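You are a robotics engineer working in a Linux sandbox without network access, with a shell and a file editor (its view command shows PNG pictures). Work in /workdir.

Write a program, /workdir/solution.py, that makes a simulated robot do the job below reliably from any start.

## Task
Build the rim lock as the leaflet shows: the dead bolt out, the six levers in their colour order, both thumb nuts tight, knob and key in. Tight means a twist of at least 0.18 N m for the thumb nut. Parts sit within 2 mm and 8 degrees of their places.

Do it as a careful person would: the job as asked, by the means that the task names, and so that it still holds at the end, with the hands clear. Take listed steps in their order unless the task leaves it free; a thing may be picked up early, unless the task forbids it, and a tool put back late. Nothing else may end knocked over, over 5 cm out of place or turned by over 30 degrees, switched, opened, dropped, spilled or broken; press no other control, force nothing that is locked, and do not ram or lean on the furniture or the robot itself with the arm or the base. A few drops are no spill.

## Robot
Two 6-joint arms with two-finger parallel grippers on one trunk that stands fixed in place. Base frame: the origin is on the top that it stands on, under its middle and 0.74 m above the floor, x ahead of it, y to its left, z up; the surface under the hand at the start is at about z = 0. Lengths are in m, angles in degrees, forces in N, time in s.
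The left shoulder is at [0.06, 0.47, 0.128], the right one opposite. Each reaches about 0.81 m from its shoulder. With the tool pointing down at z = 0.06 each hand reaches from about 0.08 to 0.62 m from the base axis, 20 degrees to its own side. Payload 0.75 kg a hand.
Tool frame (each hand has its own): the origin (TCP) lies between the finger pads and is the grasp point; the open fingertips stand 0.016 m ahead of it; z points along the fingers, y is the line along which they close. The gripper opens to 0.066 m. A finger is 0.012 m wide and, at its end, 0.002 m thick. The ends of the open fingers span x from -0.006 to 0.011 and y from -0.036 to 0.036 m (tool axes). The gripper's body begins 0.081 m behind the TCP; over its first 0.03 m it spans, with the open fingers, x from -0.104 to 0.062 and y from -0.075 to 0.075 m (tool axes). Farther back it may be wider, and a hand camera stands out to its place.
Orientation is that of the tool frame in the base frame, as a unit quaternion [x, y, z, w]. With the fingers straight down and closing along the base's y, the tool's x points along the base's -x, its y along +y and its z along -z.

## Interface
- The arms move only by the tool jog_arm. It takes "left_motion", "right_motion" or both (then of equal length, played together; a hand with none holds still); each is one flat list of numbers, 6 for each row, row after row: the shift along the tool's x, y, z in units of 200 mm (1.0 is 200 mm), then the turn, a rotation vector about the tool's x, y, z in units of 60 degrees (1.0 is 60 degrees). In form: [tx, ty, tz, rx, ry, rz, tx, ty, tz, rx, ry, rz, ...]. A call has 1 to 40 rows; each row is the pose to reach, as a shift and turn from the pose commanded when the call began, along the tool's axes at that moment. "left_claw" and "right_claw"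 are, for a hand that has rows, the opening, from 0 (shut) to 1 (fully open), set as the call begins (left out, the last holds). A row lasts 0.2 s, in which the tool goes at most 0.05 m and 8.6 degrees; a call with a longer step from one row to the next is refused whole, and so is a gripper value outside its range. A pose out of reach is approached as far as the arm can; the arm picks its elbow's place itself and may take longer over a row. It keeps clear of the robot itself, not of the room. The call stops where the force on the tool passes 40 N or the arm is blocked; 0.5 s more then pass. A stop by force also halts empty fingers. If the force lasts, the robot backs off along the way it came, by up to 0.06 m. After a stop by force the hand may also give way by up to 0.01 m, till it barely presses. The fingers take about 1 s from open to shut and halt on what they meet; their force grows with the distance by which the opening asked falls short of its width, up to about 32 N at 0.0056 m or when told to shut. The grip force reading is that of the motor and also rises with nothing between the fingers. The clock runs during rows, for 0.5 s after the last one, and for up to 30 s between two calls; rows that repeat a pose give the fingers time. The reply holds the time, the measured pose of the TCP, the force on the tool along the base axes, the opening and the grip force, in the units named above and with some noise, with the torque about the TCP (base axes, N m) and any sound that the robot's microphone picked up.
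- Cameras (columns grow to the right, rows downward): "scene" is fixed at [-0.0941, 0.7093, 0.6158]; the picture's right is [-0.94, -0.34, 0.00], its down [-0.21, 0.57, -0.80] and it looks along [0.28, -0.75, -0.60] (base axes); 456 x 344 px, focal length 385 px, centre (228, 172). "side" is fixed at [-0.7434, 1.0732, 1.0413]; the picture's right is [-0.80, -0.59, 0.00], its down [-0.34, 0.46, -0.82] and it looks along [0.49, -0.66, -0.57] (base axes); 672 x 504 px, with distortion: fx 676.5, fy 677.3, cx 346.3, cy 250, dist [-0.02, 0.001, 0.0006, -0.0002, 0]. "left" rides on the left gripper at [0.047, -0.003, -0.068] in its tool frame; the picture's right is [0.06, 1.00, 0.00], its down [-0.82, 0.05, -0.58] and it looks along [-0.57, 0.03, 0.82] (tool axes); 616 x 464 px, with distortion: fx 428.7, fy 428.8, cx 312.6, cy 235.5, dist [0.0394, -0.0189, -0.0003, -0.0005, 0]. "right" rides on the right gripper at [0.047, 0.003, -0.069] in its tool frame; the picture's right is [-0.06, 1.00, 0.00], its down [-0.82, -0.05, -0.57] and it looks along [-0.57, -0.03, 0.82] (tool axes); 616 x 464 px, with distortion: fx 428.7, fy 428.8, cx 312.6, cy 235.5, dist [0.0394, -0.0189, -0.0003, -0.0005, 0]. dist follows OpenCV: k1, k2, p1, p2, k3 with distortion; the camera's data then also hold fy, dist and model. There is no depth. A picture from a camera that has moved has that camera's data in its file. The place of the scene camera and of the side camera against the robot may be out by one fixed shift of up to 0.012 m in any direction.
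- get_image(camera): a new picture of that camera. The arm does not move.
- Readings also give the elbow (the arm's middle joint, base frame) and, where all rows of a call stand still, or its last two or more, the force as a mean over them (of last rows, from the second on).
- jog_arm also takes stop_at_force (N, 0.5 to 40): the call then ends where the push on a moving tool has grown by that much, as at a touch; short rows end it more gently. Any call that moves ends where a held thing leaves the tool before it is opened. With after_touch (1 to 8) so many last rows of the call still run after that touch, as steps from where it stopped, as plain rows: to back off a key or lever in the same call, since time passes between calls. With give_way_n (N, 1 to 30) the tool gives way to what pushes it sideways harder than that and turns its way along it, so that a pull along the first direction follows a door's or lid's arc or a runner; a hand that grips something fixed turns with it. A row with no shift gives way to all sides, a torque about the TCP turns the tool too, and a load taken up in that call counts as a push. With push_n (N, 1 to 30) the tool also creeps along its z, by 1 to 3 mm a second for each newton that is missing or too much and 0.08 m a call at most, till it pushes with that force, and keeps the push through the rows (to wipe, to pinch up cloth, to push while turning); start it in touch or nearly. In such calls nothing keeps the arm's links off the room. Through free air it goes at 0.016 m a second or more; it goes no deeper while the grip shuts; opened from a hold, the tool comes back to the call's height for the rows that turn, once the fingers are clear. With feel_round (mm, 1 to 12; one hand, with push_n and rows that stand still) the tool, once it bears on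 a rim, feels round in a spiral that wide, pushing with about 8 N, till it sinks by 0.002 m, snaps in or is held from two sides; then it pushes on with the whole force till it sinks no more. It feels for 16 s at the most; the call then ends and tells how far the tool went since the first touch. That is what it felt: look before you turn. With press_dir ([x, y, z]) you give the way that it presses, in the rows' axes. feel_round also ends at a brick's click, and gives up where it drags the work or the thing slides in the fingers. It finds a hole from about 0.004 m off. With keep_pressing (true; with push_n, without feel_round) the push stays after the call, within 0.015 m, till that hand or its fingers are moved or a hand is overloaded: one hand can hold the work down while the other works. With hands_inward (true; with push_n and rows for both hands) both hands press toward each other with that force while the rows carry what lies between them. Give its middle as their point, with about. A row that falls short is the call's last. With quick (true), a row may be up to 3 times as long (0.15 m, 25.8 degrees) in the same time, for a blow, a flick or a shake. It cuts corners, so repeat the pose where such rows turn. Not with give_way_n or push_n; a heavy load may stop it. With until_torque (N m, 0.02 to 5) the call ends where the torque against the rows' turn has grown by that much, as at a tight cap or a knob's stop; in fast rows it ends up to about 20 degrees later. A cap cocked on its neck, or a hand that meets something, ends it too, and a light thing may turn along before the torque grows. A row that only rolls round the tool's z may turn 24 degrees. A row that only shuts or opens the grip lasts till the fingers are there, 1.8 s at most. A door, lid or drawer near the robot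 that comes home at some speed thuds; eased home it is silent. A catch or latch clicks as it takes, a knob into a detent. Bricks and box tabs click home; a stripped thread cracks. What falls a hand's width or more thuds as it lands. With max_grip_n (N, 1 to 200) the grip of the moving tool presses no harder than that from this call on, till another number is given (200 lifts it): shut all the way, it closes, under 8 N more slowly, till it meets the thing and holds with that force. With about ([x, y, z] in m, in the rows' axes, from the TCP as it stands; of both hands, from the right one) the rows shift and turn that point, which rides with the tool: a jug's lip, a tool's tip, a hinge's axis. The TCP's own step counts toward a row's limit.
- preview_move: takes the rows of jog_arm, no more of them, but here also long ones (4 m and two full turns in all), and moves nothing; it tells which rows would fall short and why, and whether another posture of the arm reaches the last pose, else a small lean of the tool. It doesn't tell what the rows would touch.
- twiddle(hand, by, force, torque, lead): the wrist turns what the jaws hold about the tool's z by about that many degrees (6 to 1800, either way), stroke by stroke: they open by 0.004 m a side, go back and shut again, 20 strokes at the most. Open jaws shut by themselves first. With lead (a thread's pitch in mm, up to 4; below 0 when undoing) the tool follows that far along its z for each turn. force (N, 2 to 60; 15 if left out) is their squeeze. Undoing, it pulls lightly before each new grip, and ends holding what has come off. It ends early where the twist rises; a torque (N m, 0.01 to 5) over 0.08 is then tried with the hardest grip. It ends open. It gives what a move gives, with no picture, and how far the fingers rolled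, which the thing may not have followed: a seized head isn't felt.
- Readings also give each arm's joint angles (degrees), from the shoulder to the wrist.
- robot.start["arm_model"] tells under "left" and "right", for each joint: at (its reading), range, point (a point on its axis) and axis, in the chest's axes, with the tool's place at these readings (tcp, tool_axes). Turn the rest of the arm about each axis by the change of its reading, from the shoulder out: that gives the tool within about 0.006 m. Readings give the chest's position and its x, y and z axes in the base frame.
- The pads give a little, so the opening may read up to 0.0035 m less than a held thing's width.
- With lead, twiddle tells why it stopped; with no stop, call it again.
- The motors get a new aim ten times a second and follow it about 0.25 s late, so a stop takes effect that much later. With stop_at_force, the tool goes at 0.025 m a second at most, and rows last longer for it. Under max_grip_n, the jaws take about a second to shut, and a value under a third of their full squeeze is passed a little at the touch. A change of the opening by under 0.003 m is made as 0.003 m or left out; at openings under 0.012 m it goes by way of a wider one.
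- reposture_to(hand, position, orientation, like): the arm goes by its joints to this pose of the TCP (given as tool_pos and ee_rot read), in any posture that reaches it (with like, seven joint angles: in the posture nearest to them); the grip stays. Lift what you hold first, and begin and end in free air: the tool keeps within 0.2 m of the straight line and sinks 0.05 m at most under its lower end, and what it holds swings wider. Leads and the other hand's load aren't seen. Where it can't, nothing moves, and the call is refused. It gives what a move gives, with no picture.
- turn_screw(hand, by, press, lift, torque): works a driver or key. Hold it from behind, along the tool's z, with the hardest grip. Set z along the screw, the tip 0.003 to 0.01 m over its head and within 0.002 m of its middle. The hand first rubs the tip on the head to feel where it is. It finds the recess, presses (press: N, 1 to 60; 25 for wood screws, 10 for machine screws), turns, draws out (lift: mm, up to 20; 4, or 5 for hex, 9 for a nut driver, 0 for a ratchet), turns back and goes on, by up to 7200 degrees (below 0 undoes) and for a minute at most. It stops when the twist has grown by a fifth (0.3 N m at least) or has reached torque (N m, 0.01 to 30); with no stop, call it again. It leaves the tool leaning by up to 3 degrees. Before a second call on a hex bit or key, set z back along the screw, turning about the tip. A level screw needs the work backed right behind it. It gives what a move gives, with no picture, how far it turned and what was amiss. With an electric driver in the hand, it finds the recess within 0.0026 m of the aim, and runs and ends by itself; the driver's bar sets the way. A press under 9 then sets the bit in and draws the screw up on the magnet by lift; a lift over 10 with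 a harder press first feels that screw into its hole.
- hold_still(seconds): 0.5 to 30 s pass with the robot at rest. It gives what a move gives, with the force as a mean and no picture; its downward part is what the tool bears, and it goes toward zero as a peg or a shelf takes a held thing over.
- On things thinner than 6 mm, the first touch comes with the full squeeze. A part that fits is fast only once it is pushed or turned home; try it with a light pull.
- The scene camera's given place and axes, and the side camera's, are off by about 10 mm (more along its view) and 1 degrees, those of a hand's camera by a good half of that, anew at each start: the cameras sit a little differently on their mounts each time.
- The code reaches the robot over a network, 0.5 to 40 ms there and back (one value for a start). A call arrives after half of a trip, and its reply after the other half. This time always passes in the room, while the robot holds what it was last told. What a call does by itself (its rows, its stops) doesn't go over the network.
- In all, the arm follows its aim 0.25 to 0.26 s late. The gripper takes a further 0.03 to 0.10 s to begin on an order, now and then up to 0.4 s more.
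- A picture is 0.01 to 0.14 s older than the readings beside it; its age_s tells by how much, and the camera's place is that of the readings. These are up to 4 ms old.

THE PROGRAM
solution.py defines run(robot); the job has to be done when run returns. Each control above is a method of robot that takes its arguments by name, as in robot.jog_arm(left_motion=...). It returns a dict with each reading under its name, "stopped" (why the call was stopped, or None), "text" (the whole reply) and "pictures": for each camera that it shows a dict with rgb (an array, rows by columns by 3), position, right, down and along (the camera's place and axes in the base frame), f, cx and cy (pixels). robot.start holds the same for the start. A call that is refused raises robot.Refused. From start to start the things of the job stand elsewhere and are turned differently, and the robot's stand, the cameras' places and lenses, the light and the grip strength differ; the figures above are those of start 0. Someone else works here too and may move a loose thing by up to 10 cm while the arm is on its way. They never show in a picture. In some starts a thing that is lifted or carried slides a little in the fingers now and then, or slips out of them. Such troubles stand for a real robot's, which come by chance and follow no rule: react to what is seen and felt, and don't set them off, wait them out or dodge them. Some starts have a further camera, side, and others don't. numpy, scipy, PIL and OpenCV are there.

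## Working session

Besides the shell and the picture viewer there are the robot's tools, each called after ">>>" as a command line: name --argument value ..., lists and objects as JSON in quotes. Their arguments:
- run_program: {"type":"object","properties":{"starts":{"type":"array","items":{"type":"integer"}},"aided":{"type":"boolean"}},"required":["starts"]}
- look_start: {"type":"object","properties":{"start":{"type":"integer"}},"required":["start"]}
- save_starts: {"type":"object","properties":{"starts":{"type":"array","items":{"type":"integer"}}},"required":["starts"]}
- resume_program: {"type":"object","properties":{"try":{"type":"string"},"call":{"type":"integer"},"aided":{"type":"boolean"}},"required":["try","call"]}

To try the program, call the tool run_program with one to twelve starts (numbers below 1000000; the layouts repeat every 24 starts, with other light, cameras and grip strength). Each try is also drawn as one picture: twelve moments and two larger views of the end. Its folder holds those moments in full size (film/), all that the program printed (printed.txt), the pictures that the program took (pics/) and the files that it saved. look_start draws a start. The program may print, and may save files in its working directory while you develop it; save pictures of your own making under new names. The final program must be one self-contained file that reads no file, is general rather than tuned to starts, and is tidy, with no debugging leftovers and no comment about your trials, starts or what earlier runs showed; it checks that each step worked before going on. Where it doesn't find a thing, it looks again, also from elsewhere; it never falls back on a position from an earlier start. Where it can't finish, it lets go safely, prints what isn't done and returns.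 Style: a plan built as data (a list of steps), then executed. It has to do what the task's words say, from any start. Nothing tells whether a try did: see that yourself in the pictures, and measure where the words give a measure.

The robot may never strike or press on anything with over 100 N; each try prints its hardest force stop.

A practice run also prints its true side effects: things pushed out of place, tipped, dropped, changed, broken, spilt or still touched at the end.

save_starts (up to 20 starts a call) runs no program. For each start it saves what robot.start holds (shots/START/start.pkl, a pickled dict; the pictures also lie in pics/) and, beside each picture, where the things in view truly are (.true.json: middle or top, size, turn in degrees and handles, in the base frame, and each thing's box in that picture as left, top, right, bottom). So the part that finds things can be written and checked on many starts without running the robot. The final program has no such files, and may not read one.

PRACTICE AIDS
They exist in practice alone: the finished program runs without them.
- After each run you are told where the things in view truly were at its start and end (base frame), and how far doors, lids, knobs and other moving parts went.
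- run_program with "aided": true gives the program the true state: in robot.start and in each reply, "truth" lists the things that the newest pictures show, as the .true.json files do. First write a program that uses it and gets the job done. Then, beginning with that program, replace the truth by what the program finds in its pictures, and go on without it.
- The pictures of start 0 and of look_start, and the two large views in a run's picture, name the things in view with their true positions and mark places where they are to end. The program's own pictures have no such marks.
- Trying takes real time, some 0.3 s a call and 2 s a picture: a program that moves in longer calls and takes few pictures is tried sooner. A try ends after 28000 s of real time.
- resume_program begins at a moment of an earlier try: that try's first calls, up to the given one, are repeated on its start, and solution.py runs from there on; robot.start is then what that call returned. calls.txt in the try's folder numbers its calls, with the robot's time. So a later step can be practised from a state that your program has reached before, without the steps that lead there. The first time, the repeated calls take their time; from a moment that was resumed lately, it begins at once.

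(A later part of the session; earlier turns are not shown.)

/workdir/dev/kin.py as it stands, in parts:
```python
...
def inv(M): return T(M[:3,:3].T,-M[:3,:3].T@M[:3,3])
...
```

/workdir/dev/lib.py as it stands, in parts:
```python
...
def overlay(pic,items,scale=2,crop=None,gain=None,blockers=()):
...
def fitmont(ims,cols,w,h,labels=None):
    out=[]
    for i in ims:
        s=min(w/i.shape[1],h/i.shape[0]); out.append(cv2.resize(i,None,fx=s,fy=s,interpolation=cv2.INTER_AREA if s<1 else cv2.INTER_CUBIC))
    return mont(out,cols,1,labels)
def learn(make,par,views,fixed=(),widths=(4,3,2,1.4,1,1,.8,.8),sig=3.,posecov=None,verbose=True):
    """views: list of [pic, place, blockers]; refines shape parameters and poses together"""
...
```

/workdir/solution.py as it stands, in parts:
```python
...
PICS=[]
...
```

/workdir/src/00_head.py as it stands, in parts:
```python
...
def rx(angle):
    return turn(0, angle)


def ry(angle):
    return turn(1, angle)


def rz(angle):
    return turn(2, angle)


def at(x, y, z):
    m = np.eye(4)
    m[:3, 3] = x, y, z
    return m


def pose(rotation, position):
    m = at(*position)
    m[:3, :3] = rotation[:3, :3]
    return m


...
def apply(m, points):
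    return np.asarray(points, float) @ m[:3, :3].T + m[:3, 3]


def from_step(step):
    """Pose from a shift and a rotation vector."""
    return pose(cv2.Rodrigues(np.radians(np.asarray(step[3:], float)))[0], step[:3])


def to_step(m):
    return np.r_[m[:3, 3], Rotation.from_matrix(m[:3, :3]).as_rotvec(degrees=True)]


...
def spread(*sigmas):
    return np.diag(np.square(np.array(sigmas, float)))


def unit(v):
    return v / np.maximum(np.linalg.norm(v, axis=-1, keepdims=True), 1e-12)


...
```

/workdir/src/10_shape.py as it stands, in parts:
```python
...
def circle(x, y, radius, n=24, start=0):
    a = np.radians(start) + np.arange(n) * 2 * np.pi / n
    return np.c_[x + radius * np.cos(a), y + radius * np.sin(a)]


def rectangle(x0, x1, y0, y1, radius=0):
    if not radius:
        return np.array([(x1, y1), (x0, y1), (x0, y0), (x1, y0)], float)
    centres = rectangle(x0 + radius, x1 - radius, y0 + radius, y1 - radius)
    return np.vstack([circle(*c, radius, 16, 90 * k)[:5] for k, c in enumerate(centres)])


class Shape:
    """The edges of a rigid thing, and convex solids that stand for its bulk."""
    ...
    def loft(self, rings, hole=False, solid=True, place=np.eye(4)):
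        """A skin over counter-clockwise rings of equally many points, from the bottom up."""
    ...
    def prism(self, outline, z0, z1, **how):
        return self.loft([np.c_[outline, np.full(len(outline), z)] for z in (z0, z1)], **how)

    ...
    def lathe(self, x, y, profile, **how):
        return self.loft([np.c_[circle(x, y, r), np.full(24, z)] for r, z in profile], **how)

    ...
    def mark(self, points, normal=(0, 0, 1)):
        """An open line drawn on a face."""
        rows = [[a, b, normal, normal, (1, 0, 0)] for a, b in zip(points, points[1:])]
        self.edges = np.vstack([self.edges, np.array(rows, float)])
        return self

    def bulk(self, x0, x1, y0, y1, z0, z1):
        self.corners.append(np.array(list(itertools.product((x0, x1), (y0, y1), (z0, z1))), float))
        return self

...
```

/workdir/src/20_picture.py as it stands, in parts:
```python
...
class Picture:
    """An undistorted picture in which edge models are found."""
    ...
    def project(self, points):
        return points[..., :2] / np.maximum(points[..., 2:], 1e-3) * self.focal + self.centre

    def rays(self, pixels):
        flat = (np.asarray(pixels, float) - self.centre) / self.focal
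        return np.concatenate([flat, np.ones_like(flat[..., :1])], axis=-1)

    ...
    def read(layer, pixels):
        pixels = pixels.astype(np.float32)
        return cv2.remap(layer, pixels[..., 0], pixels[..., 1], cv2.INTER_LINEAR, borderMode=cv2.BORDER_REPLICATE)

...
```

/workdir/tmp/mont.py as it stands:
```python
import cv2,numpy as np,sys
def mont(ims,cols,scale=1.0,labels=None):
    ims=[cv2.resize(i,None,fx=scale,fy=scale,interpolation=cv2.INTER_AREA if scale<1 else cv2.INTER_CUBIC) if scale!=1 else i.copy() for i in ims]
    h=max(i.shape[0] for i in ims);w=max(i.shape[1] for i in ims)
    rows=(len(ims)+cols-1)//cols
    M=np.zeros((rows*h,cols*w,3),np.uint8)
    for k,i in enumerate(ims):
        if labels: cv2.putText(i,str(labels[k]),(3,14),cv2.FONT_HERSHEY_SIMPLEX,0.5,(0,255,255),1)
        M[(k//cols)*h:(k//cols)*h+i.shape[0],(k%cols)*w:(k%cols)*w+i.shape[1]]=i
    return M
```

```bash
cd /workdir; cat > tmp/mk_case.py <<'E'
def mk_case(p):
    globals().update({'_'+k:v for k,v in p.items()})
    s=Shape()
    s.prism(rectangle(-_px,_px,-_py,_py,2),_pz-_pt,_pz)
    for a in(-1,1):
        for b in(-1,1):
            s.prism(circle(a*_hx,b*_hy,_hr,6,p['ha']),_pz,_hz,solid=False)
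            L=np.array([(_bx,_by),(_bx1,_by),(_bx1,_wy+.3),(_wx+.3,_wy+.3),(_wx+.3,_by1),(_bx,_by1)])
            if a==1 and b==1: L=np.array([(_bx,_by),(_bx1,_by),(_bx1,_wy+.3),(_wx+.3,_wy+.3),(_wx+.3,_by2),(_bx,_by2)])
            L=L*[a,b]
            s.prism(L if a*b>0 else L[::-1],_pz,_bz,solid=False)
    o=rectangle(-_wx,_wx,-_wy,_wy,2.5)
    s.prism(np.vstack([[(_wx,_g3)],o,[(_wx,_g0),(_ix,_g0),(_ix,-_iy),(-_ix,-_iy),(-_ix,_iy),(_ix,_iy),(_ix,_g3)]]),_fz,0,solid=False)
    s.bulk(-_wx+1,_wx-1,_iy,_wy,_pz,0).bulk(-_wx+1,_wx-1,-_wy,-_iy,_pz,0).bulk(-_wx,-_ix,-_iy,_iy,_pz,0).bulk(_ix,_wx,-_iy,_g0,_pz,0).bulk(_ix,_wx,_g3,_iy,_pz,0)
    s.bulk(-_wx+1,_fx,-_wy+1,_wy-1,_pz,_fz)
    s.box(_ix,_wx,_g1,_g2,_fz,0)
    s.mark([(_fx,_g0,_fz),(_fx,_g1,_fz)]).mark([(_fx,_g2,_fz),(_fx,_g3,_fz)])
    s.mark(np.c_[circle(_Hx,_Hy,_Hr)[[*range(24),0]],np.full(25,_fz)])
    for x in(_S1,_S2):
        s.rod(x,_Sy,_Sr,_fz,_Sz);s.lathe(x,_Sy,[(_Tr,_Sz),(_Tr,_Tz-1),(_Tr2,_Tz)])
    s.rod(_Px,_Py,_Pr,_fz,_Pz);s.rod(_Kx,_Ky,_Kr,_fz,_Kz)
    s.box(_a0,_a1,_Hy-_aw,_Hy+_aw,_fz,_az)
    U=np.array([(-_cw,_fz),(_cw,_fz),(_cw,_cz),(_ci,_cz),(_ci,_cb),(-_ci,_cb),(-_ci,_cz),(-_cw,_cz)])
    for x in(_c1,_c2):
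        s.prism(U,x-_ct,x+_ct,place=at(0,_Hy,0)@rz(90)@rx(90),solid=False); s.bulk(x-_ct,x+_ct,_Hy-_cw,_Hy+_cw,_fz,_cb)
    return s
CASE0=dict(px=92,py=57,pz=-25,pt=6,hx=82,hy=47,hr=5,ha=0,hz=-22.5,bx=69,by=53,bx1=46,by1=30,by2=40,bz=-14,wx=63,wy=47,ix=60,iy=43.5,g0=-18,g1=5.3,g2=17.8,g3=38.7,fz=-22,fx=60.5,Hx=8.3,Hy=28.3,Hr=5.7,S1=47,S2=-48,Sy=-33.5,Sr=5,Sz=0,Tr=2.4,Tr2=1.8,Tz=11,Px=-34,Py=-6,Pr=2.3,Pz=0,Kx=-2.3,Ky=-30,Kr=1.8,Kz=-3.7,a0=-51,a1=-47.5,aw=7.3,az=-3,cw=7.7,ci=4.7,cz=-9,cb=-13,c1=-19.3,c2=-43.2,ct=2.3)
E
cat > tmp/c2.py <<'E'
exec(open('/workdir/dev/lib.py').read());exec(open('tmp/mk_case.py').read())
P=pickle.load(open('runs/004_start0/pics.pkl','rb'));C=pickle.load(open('tmp/case0.pkl','rb'))
for M in C.values(): M[:3,3]*=1000
fing=Shape()
for sg in(-1,1): fing.corners.append(np.array([(-8,sg*31,18),(8,sg*31,18),(-8,sg*38,18),(8,sg*38,18),(-25,sg*31,-50),(25,sg*31,-50),(-25,sg*65,-50),(25,sg*65,-50)],float))
V=[]
for i,M in C.items():
    pic=Picture(P[i]);r=P[i]['read'];h=P[i]['hand']
    Tl=pose(Rotation.from_quat(r[h+'_ee_rot']).as_matrix(),np.array(r[h+'_tool_pos'])*1000)
    V.append([pic,M,[(fing,inv(pic.given)@Tl,3)]])
import time;t=time.time()
par=learn(mk_case,CASE0,V,fixed=('hx',),widths=(3,2.5,2,2,1.4,1.4,1,1,.8,.8));print(time.time()-t)
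pickle.dump((par,[v[1] for v in V]),open('tmp/case1.pkl','wb'))
sh=mk_case(par)
t=time.time();f=V[1][0].fit(sh,V[1][1]@from_step([1,1,1,1,1,1]),spread(5,5,5,3,3,3),V[1][2]);print(time.time()-t,f.score,f.count,to_step(inv(V[1][1])@f.place),np.sqrt(np.diag(np.linalg.inv(f.info))))
cv2.imwrite('tmp/a.png',fitmont([overlay(V[k][0],[(sh,V[k][1])],2,'auto',blockers=V[k][2]) for k in(1,3,4,7)],2,930,700))
E
python3 tmp/c2.py
```

```text
px=91.79 py=57.89 pz=-26.21 pt=6.97(±0.4) hy=47.00 hr=4.37 ha=-25.25(±0.6) hz=-22.13 bx=69.13 by=53.11 bx1=45.99 by1=30.00 by2=40.31 bz=-16.58 wx=62.10 wy=46.06 ix=58.96 iy=42.99 g0=-17.41 g1=5.35 g2=17.67 g3=38.48 fz=-22.45 fx=62.10 Hx=7.99 Hy=28.00 Hr=6.42 S1=47.07 S2=-48.07 Sy=-33.05 Sr=5.10 Sz=-0.00 Tr=2.42 Tr2=1.52 Tz=12.06 Px=-34.06 Py=-6.01 Pr=1.69 Pz=-0.05 Kx=-2.22 Ky=-29.57 Kr=1.53 Kz=-4.21 a0=-51.13 a1=-47.56 aw=7.06 az=-3.48 cw=7.79 ci=5.00 cz=-9.17 cb=-14.77 c1=-19.54 c2=-43.12 ct=2.40
scores [0.72 0.71 0.67 0.69 0.7  0.62 0.61 0.62 0.63]
2.734619379043579
0.02885150909423828 0.7059046513027224 1601 [ 0.   -0.    0.   -0.    0.01 -0.  ] [0.02 0.02 0.04 0.05 0.04 0.01]
```

View /workdir/tmp/a.png

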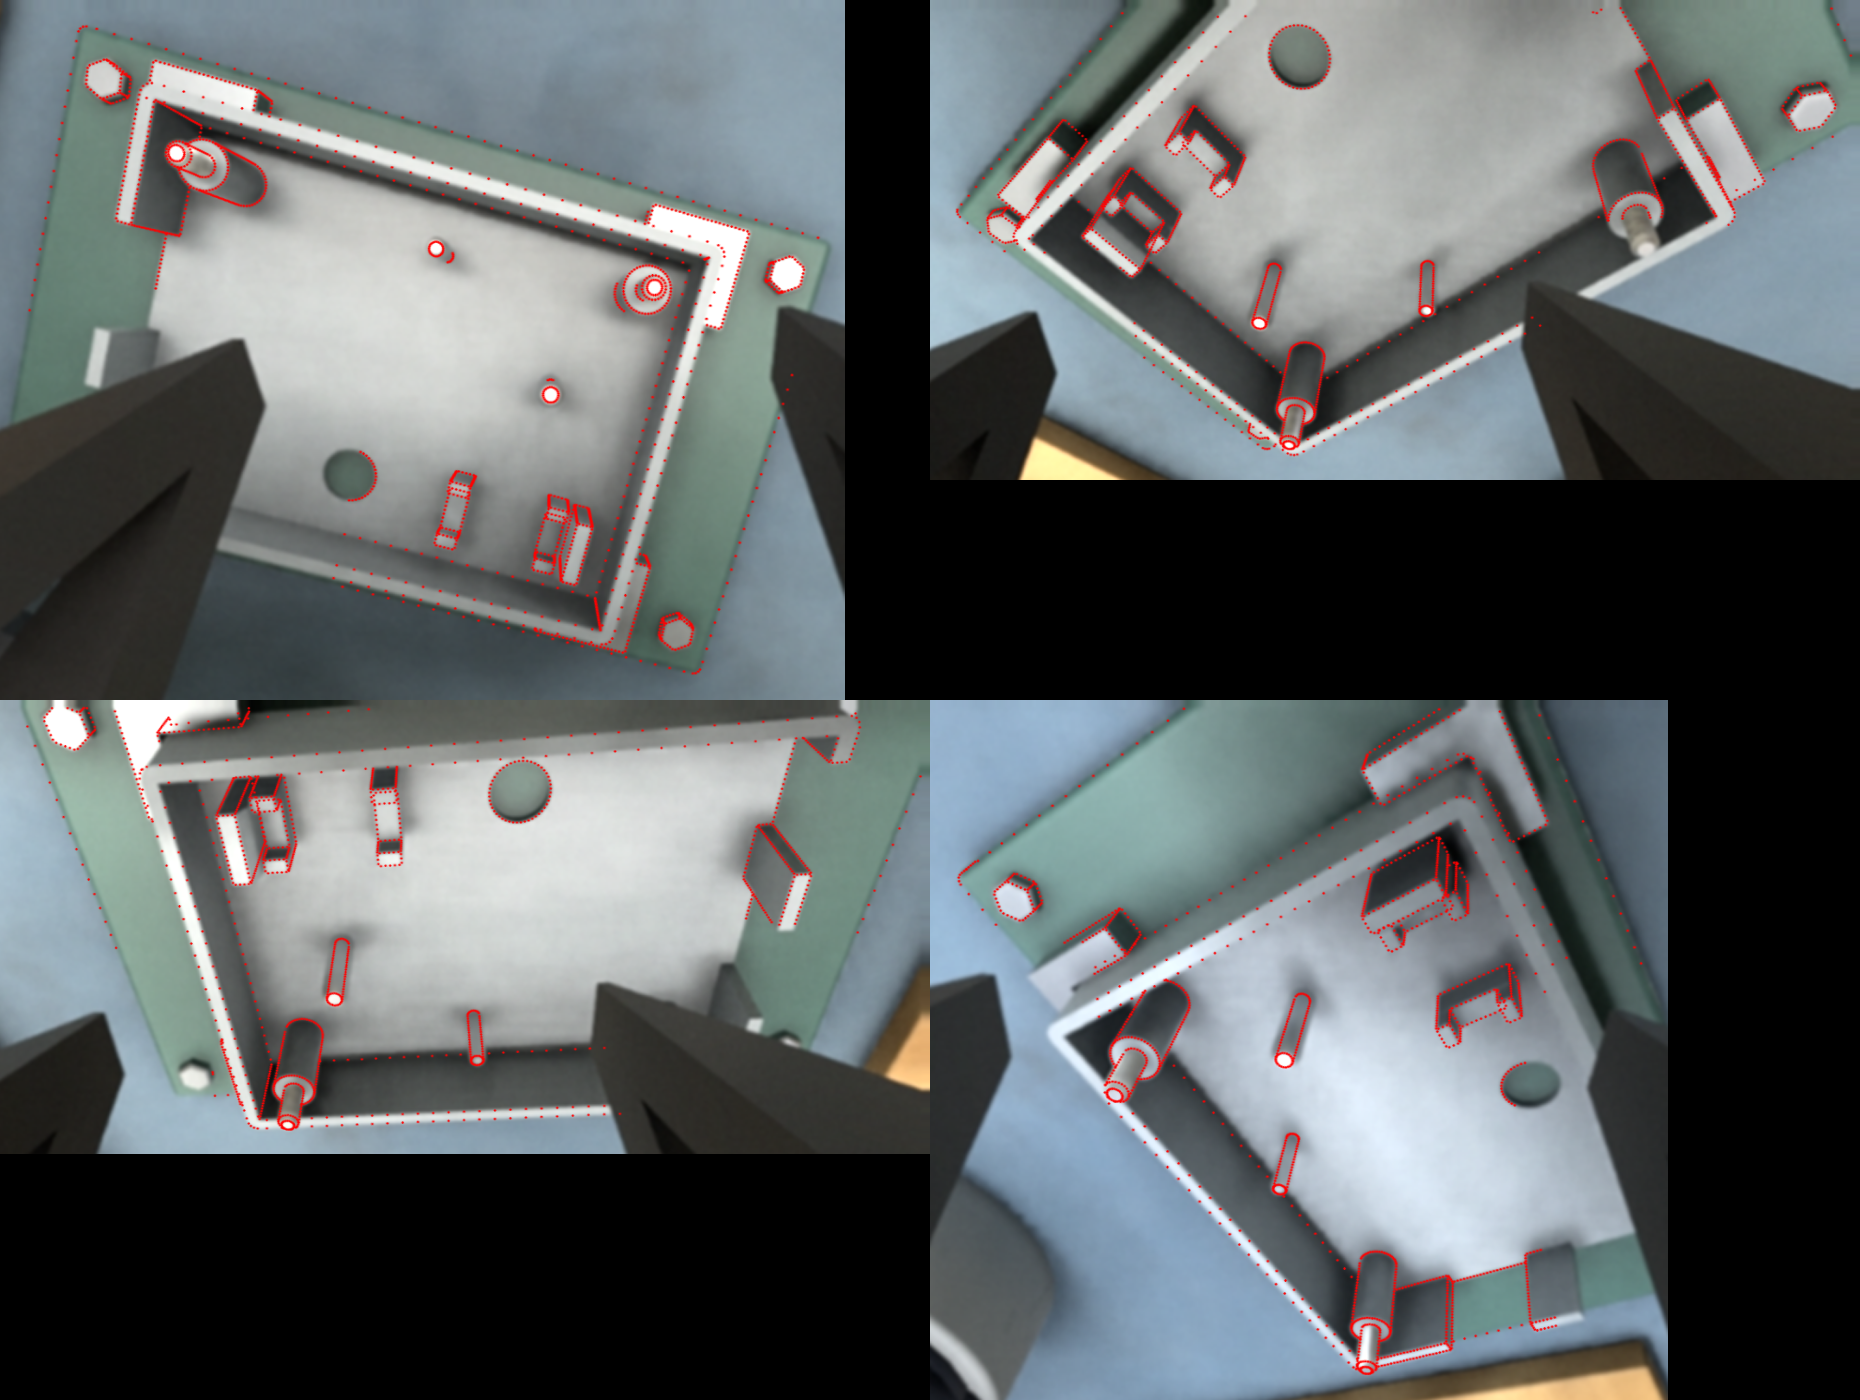

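```bash
cd /workdir; cat > src/30_kin.py <<'E'
# ---------------------------------------------------------------- arm geometry

SHOULDER = {"left": (60, 470, 128), "right": (60, -470, 128)}
JOINT_SIGN = {"left": np.array([-1, 1, 1, -1, 1, -1]), "right": np.ones(6)}
JOINT_LOW = np.array([-175, -104, 2, -175, -105, -175])
JOINT_HIGH = np.array([175, 70, 178, 175, 126, 175])
ELBOW_OFFSET, UPPER_ARM, FOREARM, HAND = 59.5, 300.0, 300.0, 199.7
DOWN = ry(180)


def links(side, q):
    """The frame behind each joint, and last the tool's."""
    frames = [at(*SHOULDER[side]) @ rz(q[0])]
    for step in (ry(q[1]), at(ELBOW_OFFSET, 0, UPPER_ARM) @ ry(q[2]), at(0, 0, FOREARM) @ rz(q[3]),
                 ry(q[4]), rz(q[5]), at(0, 0, HAND)):
        frames.append(frames[-1] @ step)
    return frames


def tool_pose(side, q):
    return links(side, q)[-1]


def joint_angles(side, tool):
    """Joint angles for a tool pose, with the elbow up and the wrist bent down; None when out of reach."""
    wrist = tool[:3, 3] - HAND * tool[:3, 2] - SHOULDER[side]
    upper = np.hypot(ELBOW_OFFSET, UPPER_ARM)
    cosine = (wrist @ wrist - upper ** 2 - FOREARM ** 2) / (2 * upper * FOREARM)
    if abs(cosine) > 1:
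        return None
    bend, offset = np.arccos(cosine), np.arctan2(ELBOW_OFFSET, UPPER_ARM)
    rise = np.arctan2(np.hypot(*wrist[:2]), wrist[2]) - np.arctan2(FOREARM * np.sin(bend), upper + FOREARM * cosine)
    q = np.degrees([np.arctan2(wrist[1], wrist[0]), rise - offset, bend + offset])
    w = (rz(q[0]) @ ry(q[1] + q[2]))[:3, :3].T @ tool[:3, :3]
    return np.r_[q, np.degrees([np.arctan2(w[1, 2], w[0, 2]), np.arccos(np.clip(w[2, 2], -1, 1)),
                                np.arctan2(w[2, 1], -w[2, 0])])]


def joint_room(q):
    return -np.inf if q is None else min((q - JOINT_LOW).min(), (JOINT_HIGH - q).min())


E
cat > dev/explore.py <<'E'
import pickle
HANDPTS=np.array([[x,y,z] for x in(-6,11) for y in(-36,36) for z in(16,)]+[[x,y,z] for x in(-104,62) for y in(-75,75) for z in(-81,-111)]+[[80,y,-60] for y in(-25,25)])
LOG=[];PICS=[]
def toolT(r,h): return pose(Rotation.from_quat(r[h+'_ee_rot']).as_matrix(),np.array(r[h+'_tool_pos'])*1000)
def strip(r): return {k:v for k,v in r.items() if k!='pictures'}
class XArm:
    def __init__(s,robot,h,st):
        s.r=robot;s.h=h;s.st=st
        s.C=s.M.copy()
        s.X=inv(s.M)@Picture(robot.start['pictures'][h]).given
    @property
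    def M(s): return toolT(s.st['last'],s.h)
    def rows(s,poses,claw=None,tag='',**kw):
        rows=[]
        for P in poses: rows+=list(to_step(inv(s.C)@P)/[200,200,200,60,60,60])
        a={s.h+'_motion':[float(x) for x in rows]}
        if claw is not None: a[s.h+'_claw']=claw
        r=s.r.jog_arm(**a,**kw); s.st['last']=r
        s.C=poses[-1].copy()
        LOG.append((s.h,[p.copy() for p in poses],strip(r),tag))
        if np.linalg.norm((s.M-s.C)[:3,3])>20: print('off',r['text'][-300:]); s.C=s.M.copy()
        return r
    def go(s,G,claw=None,hold=1,joint=True,zmin=90,**kw):
        qa,qb=joint_angles(s.h,s.C),joint_angles(s.h,G)
        for n in range(1,60):
            if joint: P=[tool_pose(s.h,qa+(qb-qa)*i/n) for i in range(n+1)]
            else:
                w=to_step(inv(s.C)@G); P=[s.C@from_step(w*i/n) for i in range(n+1)]
            if joint:
                lo=min(zmin,apply(s.C,HANDPTS)[:,2].min(),apply(G,HANDPTS)[:,2].min())
                for p in P[1:-1]: p[2,3]+=max(0,lo-apply(p,HANDPTS)[:,2].min())
            D=np.array([to_step(inv(a)@b) for a,b in zip(P,P[1:])])
            if np.linalg.norm(D[:,:3],axis=1).max()<40 and np.linalg.norm(D[:,3:],axis=1).max()<7.5: break
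        P=P[1:]+[G]*hold
        while P:
            r=s.rows(P[:20],claw,**kw); P=P[20:]
        return r
    def pic(s,tag='',cam=None):
        cam=cam or s.h
        r=s.r.get_image(camera=cam); p=r['pictures'][cam]
        PICS.append(dict(p,tag=tag,hand=cam,read=strip(s.st['last']),truth=r.get('truth'),nlog=len(LOG)))
        return p
def save():
    pickle.dump(PICS,open('pics.pkl','wb')); pickle.dump(LOG,open('log.pkl','wb'))
E
cat > dev/x_calib.py <<'E'
def run(robot):
  try:
    st={'last':robot.start}
    R=XArm(robot,'right',st);L=XArm(robot,'left',st)
    rng=np.random.default_rng(0)
    park={'left':at(230,380,230)@DOWN,'right':at(230,-380,230)@DOWN}
    L.go(park['left'])
    c=np.array([175,-12,20.])
    for A in (R,L):
        sg=1 if A is R else -1
        A.go(at(170,-12,150)@rz(0)@ry(20)@DOWN); A.pic('first')
        base=at(175,-12,110)@rz(90*sg)@DOWN
        A.go(base)
        for cl in (.75,.5,.3,.15,0,1):
            A.go(base,claw=cl,hold=5); A.pic(f'claw{cl}')
        for ax in range(3):
            for k,d in enumerate([2,4,5,6,7,8,9,10,9,8,7,6,5,4,3,2,1,0,-1,-2,0]):
                A.go(at(*(np.eye(3)[ax]*d))@base,tag=f'step{ax}',hold=0)
                if k in(3,7,11,15,19): A.pic(f'step{ax}_{k}')
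        for k in range(3): A.go(base,hold=9,tag='still')
        n=0
        while n<22:
            G=rz(rng.uniform(-180,180))@rx(rng.normal(0,10))@ry(rng.normal(5,12))@DOWN
            h=rng.uniform(110,260)
            cam=G@A.X; ray=cam[:3,:3]@unit(np.array([rng.normal(0,.1),-.15+rng.normal(0,.05),1]))
            G=at(*(c-ray*(h+70)/-ray[2]-cam[:3,3]))@G
            q=joint_angles(A.h,G);P=apply(G,HANDPTS)
            if joint_room(q)<6 or q[2]<28 or np.hypot(P[:,0],P[:,1]).min()<90 or np.hypot(*G[:2,3])<90 or (P[:,0]-.6*P[:,2]).max()>310: continue
            A.go(G);A.pic('wide');n+=1
        A.go(park[A.h])
  finally: save()
E
cat src/00_head.py src/10_shape.py src/20_picture.py src/30_kin.py dev/explore.py dev/x_calib.py > solution.py
```

```text
(no output)
```

>>> run_program --starts '[0]'

```text
start 0: the program ran to its end; ended at 326 s after 297 calls; force stops 0; side effects: none; picture: runs/005_start0/film.png
truly, at the start (base frame, m): dead bolt middle [0.041, -0.192, 0.031], turned -94.0 degrees; red-marked lever middle [0.099, 0.195, 0.021], turned -79.0 degrees; white-marked lever middle [0.024, 0.28, 0.021], turned -79.0 degrees; blue-marked lever middle [0.156, 0.206, 0.021], turned -79.0 degrees; black-marked lever middle [0.081, 0.291, 0.021], turned -79.0 degrees; green-marked lever middle [0.042, 0.184, 0.021], turned -79.0 degrees; purple-marked lever middle [0.137, 0.302, 0.021], turned -79.0 degrees; key bush middle [0.262, -0.268, 0.017], turned 88.0 degrees; latch bolt middle [0.097, -0.197, 0.029], turned -94.0 degrees; knob follower middle [0.132, -0.358, 0.012], turned 155.0 degrees; latch spring middle [0.035, -0.298, 0.016], turned 176.0 degrees; rim lock cover middle [0.276, 0.269, 0.03], turned -86.0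 degrees; door knob middle [0.263, -0.068, 0.034], turned -87.0 degrees; pipe key middle [0.157, -0.23, 0.042], turned -94.0 degrees; thumb nut middle [0.239, -0.138, 0.007], turned 15.0 degrees; thumb nut middle [0.194, -0.426, 0.007], turned -40.0 degrees
truly, at the end (base frame, m): dead bolt middle [0.041, -0.192, 0.031], turned -94.0 degrees; red-marked lever middle [0.099, 0.195, 0.021], turned -79.0 degrees; white-marked lever middle [0.024, 0.28, 0.021], turned -79.0 degrees; blue-marked lever middle [0.156, 0.206, 0.021], turned -79.0 degrees; black-marked lever middle [0.081, 0.291, 0.021], turned -79.0 degrees; green-marked lever middle [0.042, 0.184, 0.021], turned -79.0 degrees; purple-marked lever middle [0.137, 0.302, 0.021], turned -79.0 degrees; packing washer middle [0.153, -0.297, 0.022], turned -94.0 degrees; key bush middle [0.262, -0.268, 0.017], turned 88.0 degrees; latch bolt middle [0.097, -0.197, 0.029], turned -94.0 degrees; knob follower middle [0.132, -0.358, 0.012], turned 155.0 degrees; latch spring middle [0.035, -0.298, 0.016], turned 176.0 degrees; rim lock cover middle [0.276, 0.269, 0.03], turned -86.0 degrees; door knob middle [0.263, -0.068, 0.034], turned -87.0 degrees; pipe key middle [0.157, -0.23, 0.042], turned -94.0 degrees; thumb nut middle [0.239, -0.138, 0.007], turned 15.0 degrees
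```

```bash
cd /workdir; cat > tmp/s1.py <<'E'
exec(open('/workdir/dev/lib.py').read());exec(open('dev/explore.py').read())
L=pickle.load(open('runs/005_start0/log.pkl','rb'));P=pickle.load(open('runs/005_start0/pics.pkl','rb'))
prev=None
for h,ps,r,tag in L:
    if h!='right' or not(tag.startswith('step') or tag=='still'): continue
    C=ps[-1];M=toolT(r,h)
    print(tag,(C[:3,3]-[175,-12,110]).round(0),(M[:3,3]-[175,-12,110]).round(1),(np.array(r[h+'_joint angles'])[[0,1,3,4,5,6]]*JOINT_SIGN[h]-joint_angles(h,C)).round(1),r[h+'_contact_force'])
cl=[p for p in P if p['tag'].startswith('claw')]
print([p['read'][p['hand']+'_grip_width'] for p in cl],[p['age_s'] for p in cl])
cv2.imwrite('tmp/a.png',mont([np.clip(255*(cl[k]['rgb'][:,:,::-1]/200.)**.6,0,255).astype(np.uint8) for k in (5,1,3,4,11,9)],3))
E
python3 tmp/s1.py
```

```text
step0 [2. 0. 0.] [ 1.3 -0.8 -6.4] [ 0.2  0.5  0.5 -0.4 -0.5  0.4] [0.0, 4.6, -1.1]
step0 [ 4.  0. -0.] [ 1.4 -0.8 -6.4] [ 0.5  0.4  0.7 -0.4 -0.5  0.7] [0.5, 3.6, -0.5]
step0 [ 5.  0. -0.] [ 2.5 -0.7 -6.7] [ 0.4  0.3  0.7 -0.4 -0.6  0.7] [0.2, 1.8, -1.5]
step0 [6. 0. 0.] [ 2.9 -1.  -6.7] [ 0.5  0.3  0.8 -0.4 -0.5  0.7] [-0.6, -0.9, -0.2]
step0 [7. 0. 0.] [ 4.8 -1.8 -6.6] [ 0.4  0.2  0.9 -0.4 -0.5  0.6] [-0.8, -1.9, -1.4]
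step0 [ 8. -0. -0.] [ 4.8 -1.8 -6.6] [ 0.5  0.2  1.  -0.4 -0.6  0.7] [-1.3, -2.1, -1.5]
step0 [9. 0. 0.] [ 7.3 -2.4 -6.2] [ 0.2  0.1  1.  -0.4 -0.5  0.5] [-0.7, -2.3, -1.1]
step0 [10.  0.  0.] [ 7.4 -2.5 -6.2] [ 0.4  0.1  1.1 -0.4 -0.5  0.7] [-1.3, -2.9, -2.2]
step0 [9. 0. 0.] [ 7.4 -2.5 -6.2] [ 0.2  0.1  1.  -0.4 -0.5  0.5] [-0.6, -2.7, -1.3]
step0 [ 8. -0. -0.] [ 7.4 -2.5 -6.2] [ 0.1  0.2  0.9 -0.4 -0.5  0.4] [-0.6, -1.2, -0.8]
step0 [7. 0. 0.] [ 7.4 -2.5 -6.2] [ 0.   0.2  0.8 -0.4 -0.4  0.3] [0.7, 0.4, -0.4]
step0 [6. 0. 0.] [ 7.4 -2.6 -6.2] [-0.1  0.3  0.7 -0.4 -0.4  0.2] [0.6, 1.2, -1.2]
step0 [ 5.  0. -0.] [ 7.3 -2.9 -6.2] [-0.2  0.3  0.6 -0.4 -0.3  0.1] [0.7, -0.9, -1.7]
step0 [ 4.  0. -0.] [ 5.9 -2.4 -6.2] [-0.1  0.4  0.6 -0.4 -0.2  0.1] [1.1, -1.1, -1.8]
step0 [ 3.  0. -0.] [ 5.4 -2.1 -6.2] [-0.2  0.4  0.5 -0.4 -0.2  0. ] [1.7, 2.3, -0.6]
step0 [2. 0. 0.] [ 4.7 -1.8 -6.3] [-0.3  0.5  0.4 -0.4 -0.2  0. ] [1.8, 1.6, -1.5]
step0 [ 1.  0. -0.] [ 3.1 -1.3 -5.9] [-0.1  0.5  0.3 -0.4 -0.2  0.1] [0.7, 3.6, 0.0]
step0 [ 0.  0. -0.] [ 2.1 -0.9 -6.3] [-0.1  0.6  0.2 -0.4 -0.3  0.1] [1.1, 4.2, 0.3]
step0 [-1.  0.  0.] [ 1.  -0.8 -6.2] [-0.1  0.6  0.2 -0.4 -0.3  0.1] [1.5, 3.7, 0.4]
step0 [-2. -0. -0.] [-0.3 -0.3 -6.2] [-0.   0.7  0.1 -0.4 -0.3  0.2] [1.2, 4.5, 0.0]
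step0 [ 0.  0. -0.] [-0.3 -0.3 -6.2] [ 0.2  0.6  0.2 -0.4 -0.3  0.4] [0.6, 1.6, -1.0]
step1 [-0.  2. -0.] [-0.4 -0.3 -6.1] [ 0.1  0.2  0.9 -0.4 -0.4  0.3] [-0.7, -2.0, -1.6]
step1 [-0.  4. -0.] [ 0.4  1.4 -1.6] [ 0.1 -0.2  0.6 -0.4 -0.1  0.3] [-1.3, -3.8, -0.5]
step1 [0. 5. 0.] [0.7 2.4 0. ] [ 0.  -0.4  0.5 -0.4 -0.   0.2] [-0.7, -5.2, -1.3]
step1 [-0.  6.  0.] [0.8 3.4 1. ] [ 0.  -0.5  0.5 -0.4  0.1  0.2] [-1.4, -5.4, -0.2]
step1 [-0.  7. -0.] [0.8 3.4 1. ] [-0.  -0.7  0.9 -0.4 -0.1  0.2] [-0.6, -5.9, -1.8]
step1 [-0.  8.  0.] [1.2 5.  0.4] [-0.  -0.5  0.7 -0.4  0.   0.2] [-1.9, -5.5, 0.0]
step1 [-0.  9.  0.] [1.2 5.2 0.7] [-0.1 -0.6  0.9 -0.4 -0.1  0.1] [-1.3, -5.5, -1.3]
step1 [ 0. 10. -0.] [1.5 6.9 0.4] [-0.1 -0.5  0.7 -0.4 -0.1  0.1] [-1.6, -6.1, -0.7]
step1 [-0.  9.  0.] [1.5 7.  0.4] [-0.1 -0.3  0.4 -0.4 -0.   0.1] [-1.0, -3.6, -0.7]
step1 [-0.  8.  0.] [1.5 7.  0.4] [-0.  -0.1  0.1 -0.4  0.1  0.2] [-0.4, -2.3, 0.6]
step1 [-0.  7. -0.] [1.6 7.3 0.4] [-0.   0.1 -0.2 -0.4  0.1  0.2] [0.2, 3.3, 1.4]
step1 [-0.  6.  0.] [ 1.3  6.7 -0.8] [ 0.   0.3 -0.4 -0.4  0.3  0.2] [0.9, 3.9, 0.4]
step1 [0. 5. 0.] [ 1.2  5.9 -1.9] [ 0.   0.5 -0.5 -0.4  0.3  0.2] [1.0, 4.5, 1.0]
step1 [-0.  4. -0.] [ 1.1  5.  -3.9] [ 0.1  0.7 -0.4 -0.4  0.1  0.3] [1.5, 5.7, 0.7]
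step1 [-0.  3.  0.] [ 0.9  4.1 -5.4] [ 0.1  0.9 -0.4 -0.4  0.1  0.3] [3.0, 5.0, 0.5]
step1 [-0.  2. -0.] [ 0.4  2.4 -5.2] [ 0.1  0.8 -0.3 -0.4  0.3  0.3] [1.3, 5.6, 0.4]
step1 [0. 1. 0.] [ 0.4  2.3 -5.2] [ 0.2  1.  -0.5 -0.4  0.4  0.4] [1.6, 6.3, 0.5]
step1 [ 0.  0. -0.] [ 0.1  2.1 -5.8] [ 0.2  1.2 -0.7 -0.4  0.3  0.4] [2.4, 6.2, -0.5]
step1 [ 0. -1. -0.] [ 0.1  0.3 -5.4] [ 0.2  1.  -0.6 -0.4  0.3  0.4] [1.3, 6.0, 1.0]
step1 [ 0. -2.  0.] [-0.3 -0.1 -5.9] [ 0.3  1.1 -0.6 -0.4  0.2  0.5] [0.9, 5.9, -0.5]
step1 [ 0.  0. -0.] [-0.3  0.1 -5.9] [ 0.2  0.7  0.  -0.4 -0.1  0.4] [-0.1, 3.0, 0.0]
step2 [-0. -0.  2.] [-0.5 -1.2 -6. ] [ 0.2  0.8  0.3 -0.4 -0.   0.4] [-0.6, 1.2, -0.6]
step2 [ 0. -0.  4.] [-0.6 -1.6 -5.8] [ 0.2  0.8  0.5 -0.4 -0.3  0.4] [1.4, 2.5, -2.3]
step2 [0. 0. 5.] [-0.9 -2.8 -5.2] [ 0.2  0.9  0.6 -0.4  0.   0.4] [-0.1, -1.1, -2.5]
step2 [0. 0. 6.] [-0.8 -2.2 -4.1] [ 0.2  0.9  0.5 -0.4 -0.   0.4] [0.3, 0.2, -2.3]
step2 [0. 0. 7.] [-0.8 -2.6 -3.4] [ 0.2  0.9  0.6 -0.4 -0.1  0.4] [0.3, 0.6, -2.6]
step2 [0. 0. 8.] [-0.9 -3.  -2.9] [ 0.2  0.8  0.8 -0.4 -0.2  0.4] [-0.5, 0.4, -2.2]
step2 [ 0. -0.  9.] [-0.8 -2.3 -1.4] [ 0.2  0.9  0.6 -0.4 -0.1  0.4] [-0.8, -0.5, -2.2]
step2 [ 0.  0. 10.] [-1.  -2.9 -1. ] [ 0.2  0.9  0.7 -0.4 -0.1  0.4] [-0.9, 0.1, -2.7]
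step2 [ 0. -0.  9.] [-0.9 -2.8 -0.4] [ 0.2  0.8  0.6 -0.4  0.1  0.4] [-0.3, 1.8, -0.9]
step2 [0. 0. 8.] [-0.6 -2.1 -0.2] [ 0.2  0.7  0.5 -0.4  0.   0.4] [1.0, 2.5, -0.9]
step2 [0. 0. 7.] [-0.5 -1.8 -0.2] [ 0.2  0.7  0.3 -0.4  0.1  0.4] [0.4, 1.5, -0.8]
step2 [0. 0. 6.] [-0.3 -1.1 -0.2] [ 0.2  0.6  0.2 -0.4  0.1  0.4] [0.5, 2.8, 0.7]
step2 [0. 0. 5.] [-0.2 -0.6 -0.2] [ 0.2  0.6  0.1 -0.4  0.   0.4] [1.6, 4.2, -0.1]
step2 [ 0. -0.  4.] [-0.1 -0.4  0. ] [ 0.2  0.5 -0.1 -0.4  0.1  0.4] [0.3, 2.7, 0.2]
step2 [-0.  0.  3.] [ 0.   0.5 -0.1] [ 0.2  0.5 -0.2 -0.4  0.2  0.4] [1.4, 4.2, 0.7]
step2 [-0. -0.  2.] [ 0.   0.5 -0.1] [ 0.2  0.5 -0.3 -0.4  0.4  0.4] [1.8, 4.4, 0.2]
step2 [0. 0. 1.] [ 0.   1.1 -0.8] [ 0.2  0.4 -0.3 -0.4  0.1  0.4] [1.1, 3.0, 1.0]
step2 [ 0.  0. -0.] [ 0.   1.1 -0.9] [ 0.2  0.4 -0.5 -0.4  0.3  0.4] [0.9, 4.2, 0.4]
step2 [ 0.  0. -1.] [ 0.1  0.5 -2.8] [ 0.2  0.3 -0.2 -0.4  0.1  0.4] [1.0, 5.3, 0.9]
step2 [ 0.  0. -2.] [ 0.1  0.8 -2.8] [ 0.2  0.3 -0.3 -0.4  0.2  0.4] [1.2, 3.7, 1.1]
step2 [ 0.  0. -0.] [ 0.   0.4 -3. ] [ 0.2  0.4  0.  -0.4 -0.1  0.4] [0.5, 1.4, -0.7]
still [0. 0. 0.] [ 0.   0.3 -3. ] [ 0.2  0.4  0.  -0.4 -0.1  0.4] [0.3, 3.2, -0.4]
still [0. 0. 0.] [ 0.   0.3 -3. ] [ 0.2  0.4  0.  -0.4 -0.1  0.4] [0.9, 2.6, -1.1]
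still [0. 0. 0.] [ 0.   0.3 -3. ] [ 0.2  0.4  0.  -0.4 -0.1  0.4] [-0.2, 2.4, 1.2]
[0.05, 0.0329, 0.02, 0.0101, 0.0, 0.0659, 0.05, 0.0329, 0.02, 0.0101, 0.0, 0.0661] [0.017, 0.033, 0.049, 0.031, 0.047, 0.025, 0.045, 0.028, 0.043, 0.026, 0.041, 0.021]
```

View /workdir/tmp/a.png

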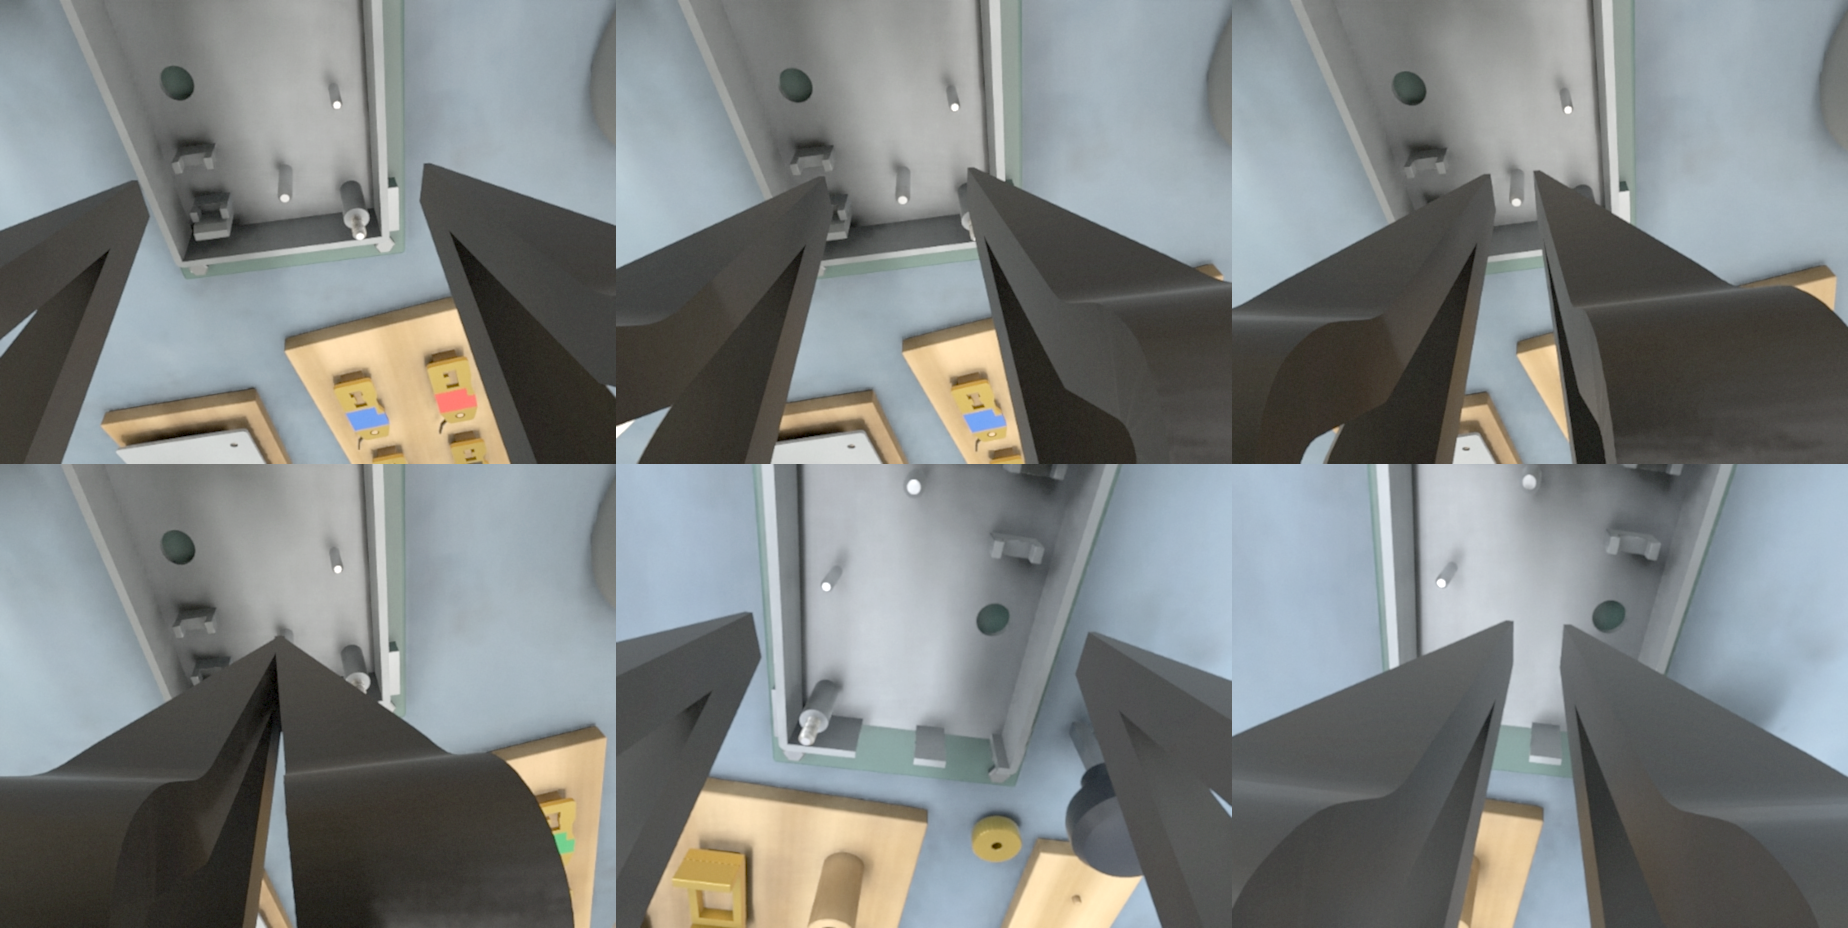

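```bash
cd /workdir; cat > tmp/f1.py <<'E'
exec(open('/workdir/dev/lib.py').read());exec(open('dev/explore.py').read())
P=pickle.load(open('runs/005_start0/pics.pkl','rb'))
def given(p): return pose(Rotation.from_matrix(np.c_[p['right'],p['down'],p['along']]).as_matrix(),np.array(p['position'])*1000)
for h in('right','left'):
    X=np.array([to_step(inv(toolT(p['read'],h))@given(p)) for p in P if p['hand']==h]);print(h,X.mean(0),X.std(0))
    S=[pickle.load(open(f'shots/{i}/start.pkl','rb')) for i in range(24)]
    X=np.array([to_step(inv(toolT(s,h))@given(s['pictures'][h])) for s in S]);print(h,X.mean(0),X.std(0))
cl=[p for p in P if p['tag'].startswith('claw')]
pic=Picture(cl[5])
obs={'near':[(66,-1,137,181),(66,1,423,164),(32.9,-1,826-616,176),(32.9,1,968-616,168),(10.1,-1,1490-1232,174),(10.1,1,1535-1232,171)],
'far':[(66,-1,149,216),(66,1,421,201),(32.9,-1,832-616,212),(32.9,1,968-616,205),(10.1,-1,1495-1232,210),(10.1,1,1536-1232,207)],
'apex':[(66,-1,110,250),(66,1,450,232),(32.9,-1,806-616,246),(32.9,1,985-616,238),(10.1,-1,1477-1232,244),(10.1,1,1543-1232,243)]}
X0=inv(toolT(cl[5]['read'],'right'))@pic.given
def res(x):
    X=at(0,x[0],0)@rx(x[1])@rz(x[2])@X0;r=[]
    for k,n in enumerate(obs):
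        for w,s,u,v in obs[n]:
            p=x[3+3*k:6+3*k]; r+=list(pic.project(apply(inv(X),[p[0],s*(w/2+p[1]),p[2]]))-[u,v])
    return np.array(r)
s=least_squares(res,[0,0,0,5,0,16,-5,0,16,0,0,0]);print(s.x,s.fun.std())
E
python3 tmp/f1.py
```

```text
right [ 46.43   2.76 -68.08 -26.88 -28.47  90.21] [0.17 0.17 0.16 0.07 0.08 0.05]
right [ 46.5    2.7  -68.09 -26.92 -28.5   90.19] [0.28 0.18 0.16 0.06 0.07 0.06]
left [ 47.97  -2.65 -69.49 -28.07 -26.48  83.59] [0.14 0.17 0.17 0.07 0.07 0.05]
left [ 47.99  -2.59 -69.4  -28.1  -26.46  83.58] [0.3  0.12 0.25 0.07 0.08 0.06]
[ 7.13 -0.64 -0.19  2.04  0.1  21.59 -7.2  -0.03 20.72 -4.25  1.72  2.75] 0.7074810506144279
```

```bash
cd /workdir; cat > tmp/f2.py <<'E'
exec(open('/workdir/dev/lib.py').read());exec(open('dev/explore.py').read())
P=pickle.load(open('runs/005_start0/pics.pkl','rb'))
XN={'right':from_step([46.45,2.75,-68.08,-26.9,-28.48,90.2]),'left':from_step([47.98,-2.62,-69.45,-28.08,-26.47,83.59])}
def mk(p,w):
    s=Shape()
    for sg in(1,-1):
        top=[(p['xn2'],p['yi2'],-25),(p['xo2'],p['yo2'],-25),(p['xf2'],p['yo2'],-25),(p['xf2'],p['yi2'],-25)]
        tip=[(p['xn'],p['yi'],p['zn']),(p['xn'],p['yo'],p['zn']),(p['xf'],p['yo'],p['zf']),(p['xf'],p['yi'],p['zf'])]
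        R=(np.array([top,tip])+[0,w/2,0])*[1,sg,1]
        n0=len(s.edges);s.loft(R if sg>0 else R[:,::-1])
        e=s.edges[n0:];s.edges=np.vstack([s.edges[:n0],e[~((e[:,0,2]==-25)&(e[:,1,2]==-25))]])
        yi=lambda z:sg*(w/2+p['yi']+(p['yi2']-p['yi'])*(16-z)/41+p['yc'])
        s.mark([(p['c1'],yi(-25),-25),(p['cx'],yi(p['cz']),p['cz']),(p['c2'],yi(-25),-25)],(0,-sg,0))
    return s
X=at(3,7.13,-5)@rx(-.64)@rz(-.19)@XN['right']
cl=[p for p in P if p['tag'].startswith('claw')]
pic=Picture(cl[5]);
par=dict(xn=5,xf=-4.2,zn=16.3,zf=15.7,yi=0,yo=2,xn2=13,xo2=13,xf2=-13,yi2=1.5,yo2=20,cx=0,cz=-1,c1=7,c2=-7,yc=0)
# manual start values for the upper ring
def on_y(u,y):
    d=X[:3,:3]@pic.rays(u);return X[:3,3]+d*(y-X[1,3])/d[1]
for n,u,y in[('far',(527,463),35),('far',(58,463),-35),('near',(0,273),-34.5),('cut',(450,232),33.7),('cut',(555,463),35),('cut',(615,385),35),('cut',(22,463),-35),('cut',(0,338),-34.5)]: print(n,on_y(u,y))
def on_x(u,x):
    d=X[:3,:3]@pic.rays(u);return X[:3,3]+d*(x-X[0,3])/d[0]
for x in(8,10,12): print(on_x((615,226),x),on_x((0,226),x))
pickle.dump(X,open('tmp/X0.pkl','wb'))
E
python3 tmp/f2.py
```

```text
far [-10.6   35.   -43.64]
far [-17.11 -35.   -37.5 ]
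near [ 14.66 -34.5  -28.37]
cut [ 0.87 33.7  -5.07]
cut [ -3.17  35.   -47.42]
cut [ 14.2   35.   -49.17]
cut [ -9.15 -35.   -41.55]
cut [  7.97 -34.5  -33.8 ]
[  8.    56.52 -15.8 ] [  8.   -51.36  -5.48]
[ 10.    54.23 -18.57] [ 10.   -48.45  -8.74]
[ 12.    51.93 -21.33] [ 12.   -45.54 -12.  ]
```

```bash
cd /workdir; cat >> tmp/f2.py <<'E'
print('--')
LN={'far':[(66,-1,58,463),(66,1,527,463),(32.9,-1,156,463),(32.9,1,419,463),(10.1,-1,220,463),(10.1,1,348,463)],
'outer':[(66,-1,0,226),(66,1,615,226),(32.9,-1,0,267),(32.9,1,579,274),(10.1,-1,23,297),(10.1,1,503,285),(0,-1,45,308),(0,1,450,288)],
'near':[(66,-1,0,273),(10.1,-1,178,315),(10.1,1,343,308),(32.9,1,442,298),(0,-1,205,312)],
'c1':[(66,-1,0,338),(66,1,615,385),(32.9,-1,52,407),(32.9,1,450,388)],'c2':[(66,-1,22,463),(66,1,555,463),(32.9,-1,122,463),(32.9,1,438,463)]}
tips={'far':(-4.2,0,15.7),'outer':(5,2,16.5),'near':(5,0,16.5),'c1':(-1.2,1.7,-2.2),'c2':(-1.2,1.7,-2.2)}
for n,O in LN.items():
    def res(x):
        r=[]
        for w,s,u,v in O:
            a,b=pic.project(apply(inv(X),(np.array([tips[n],(x[0],x[1],-25)])+[0,w/2,0])*[1,s,1]));d=unit(b-a)
            r.append(d[0]*(v-a[1])-d[1]*(u-a[0]))
        return r
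    s=least_squares(res,[0,2]);print(n,s.x,np.std(s.fun))
E
python3 tmp/f2.py | sed -n '/--/,$p'
```

```text
--
far [-19.53   4.96] 2.9183062087459537
outer [14.03 17.82] 2.349412956503697
near [11.18  4.54] 6.248385550457155
c1 [4.08 3.71] 1.3565877878205783
c2 [-11.58   6.01] 2.1275452184941113
```

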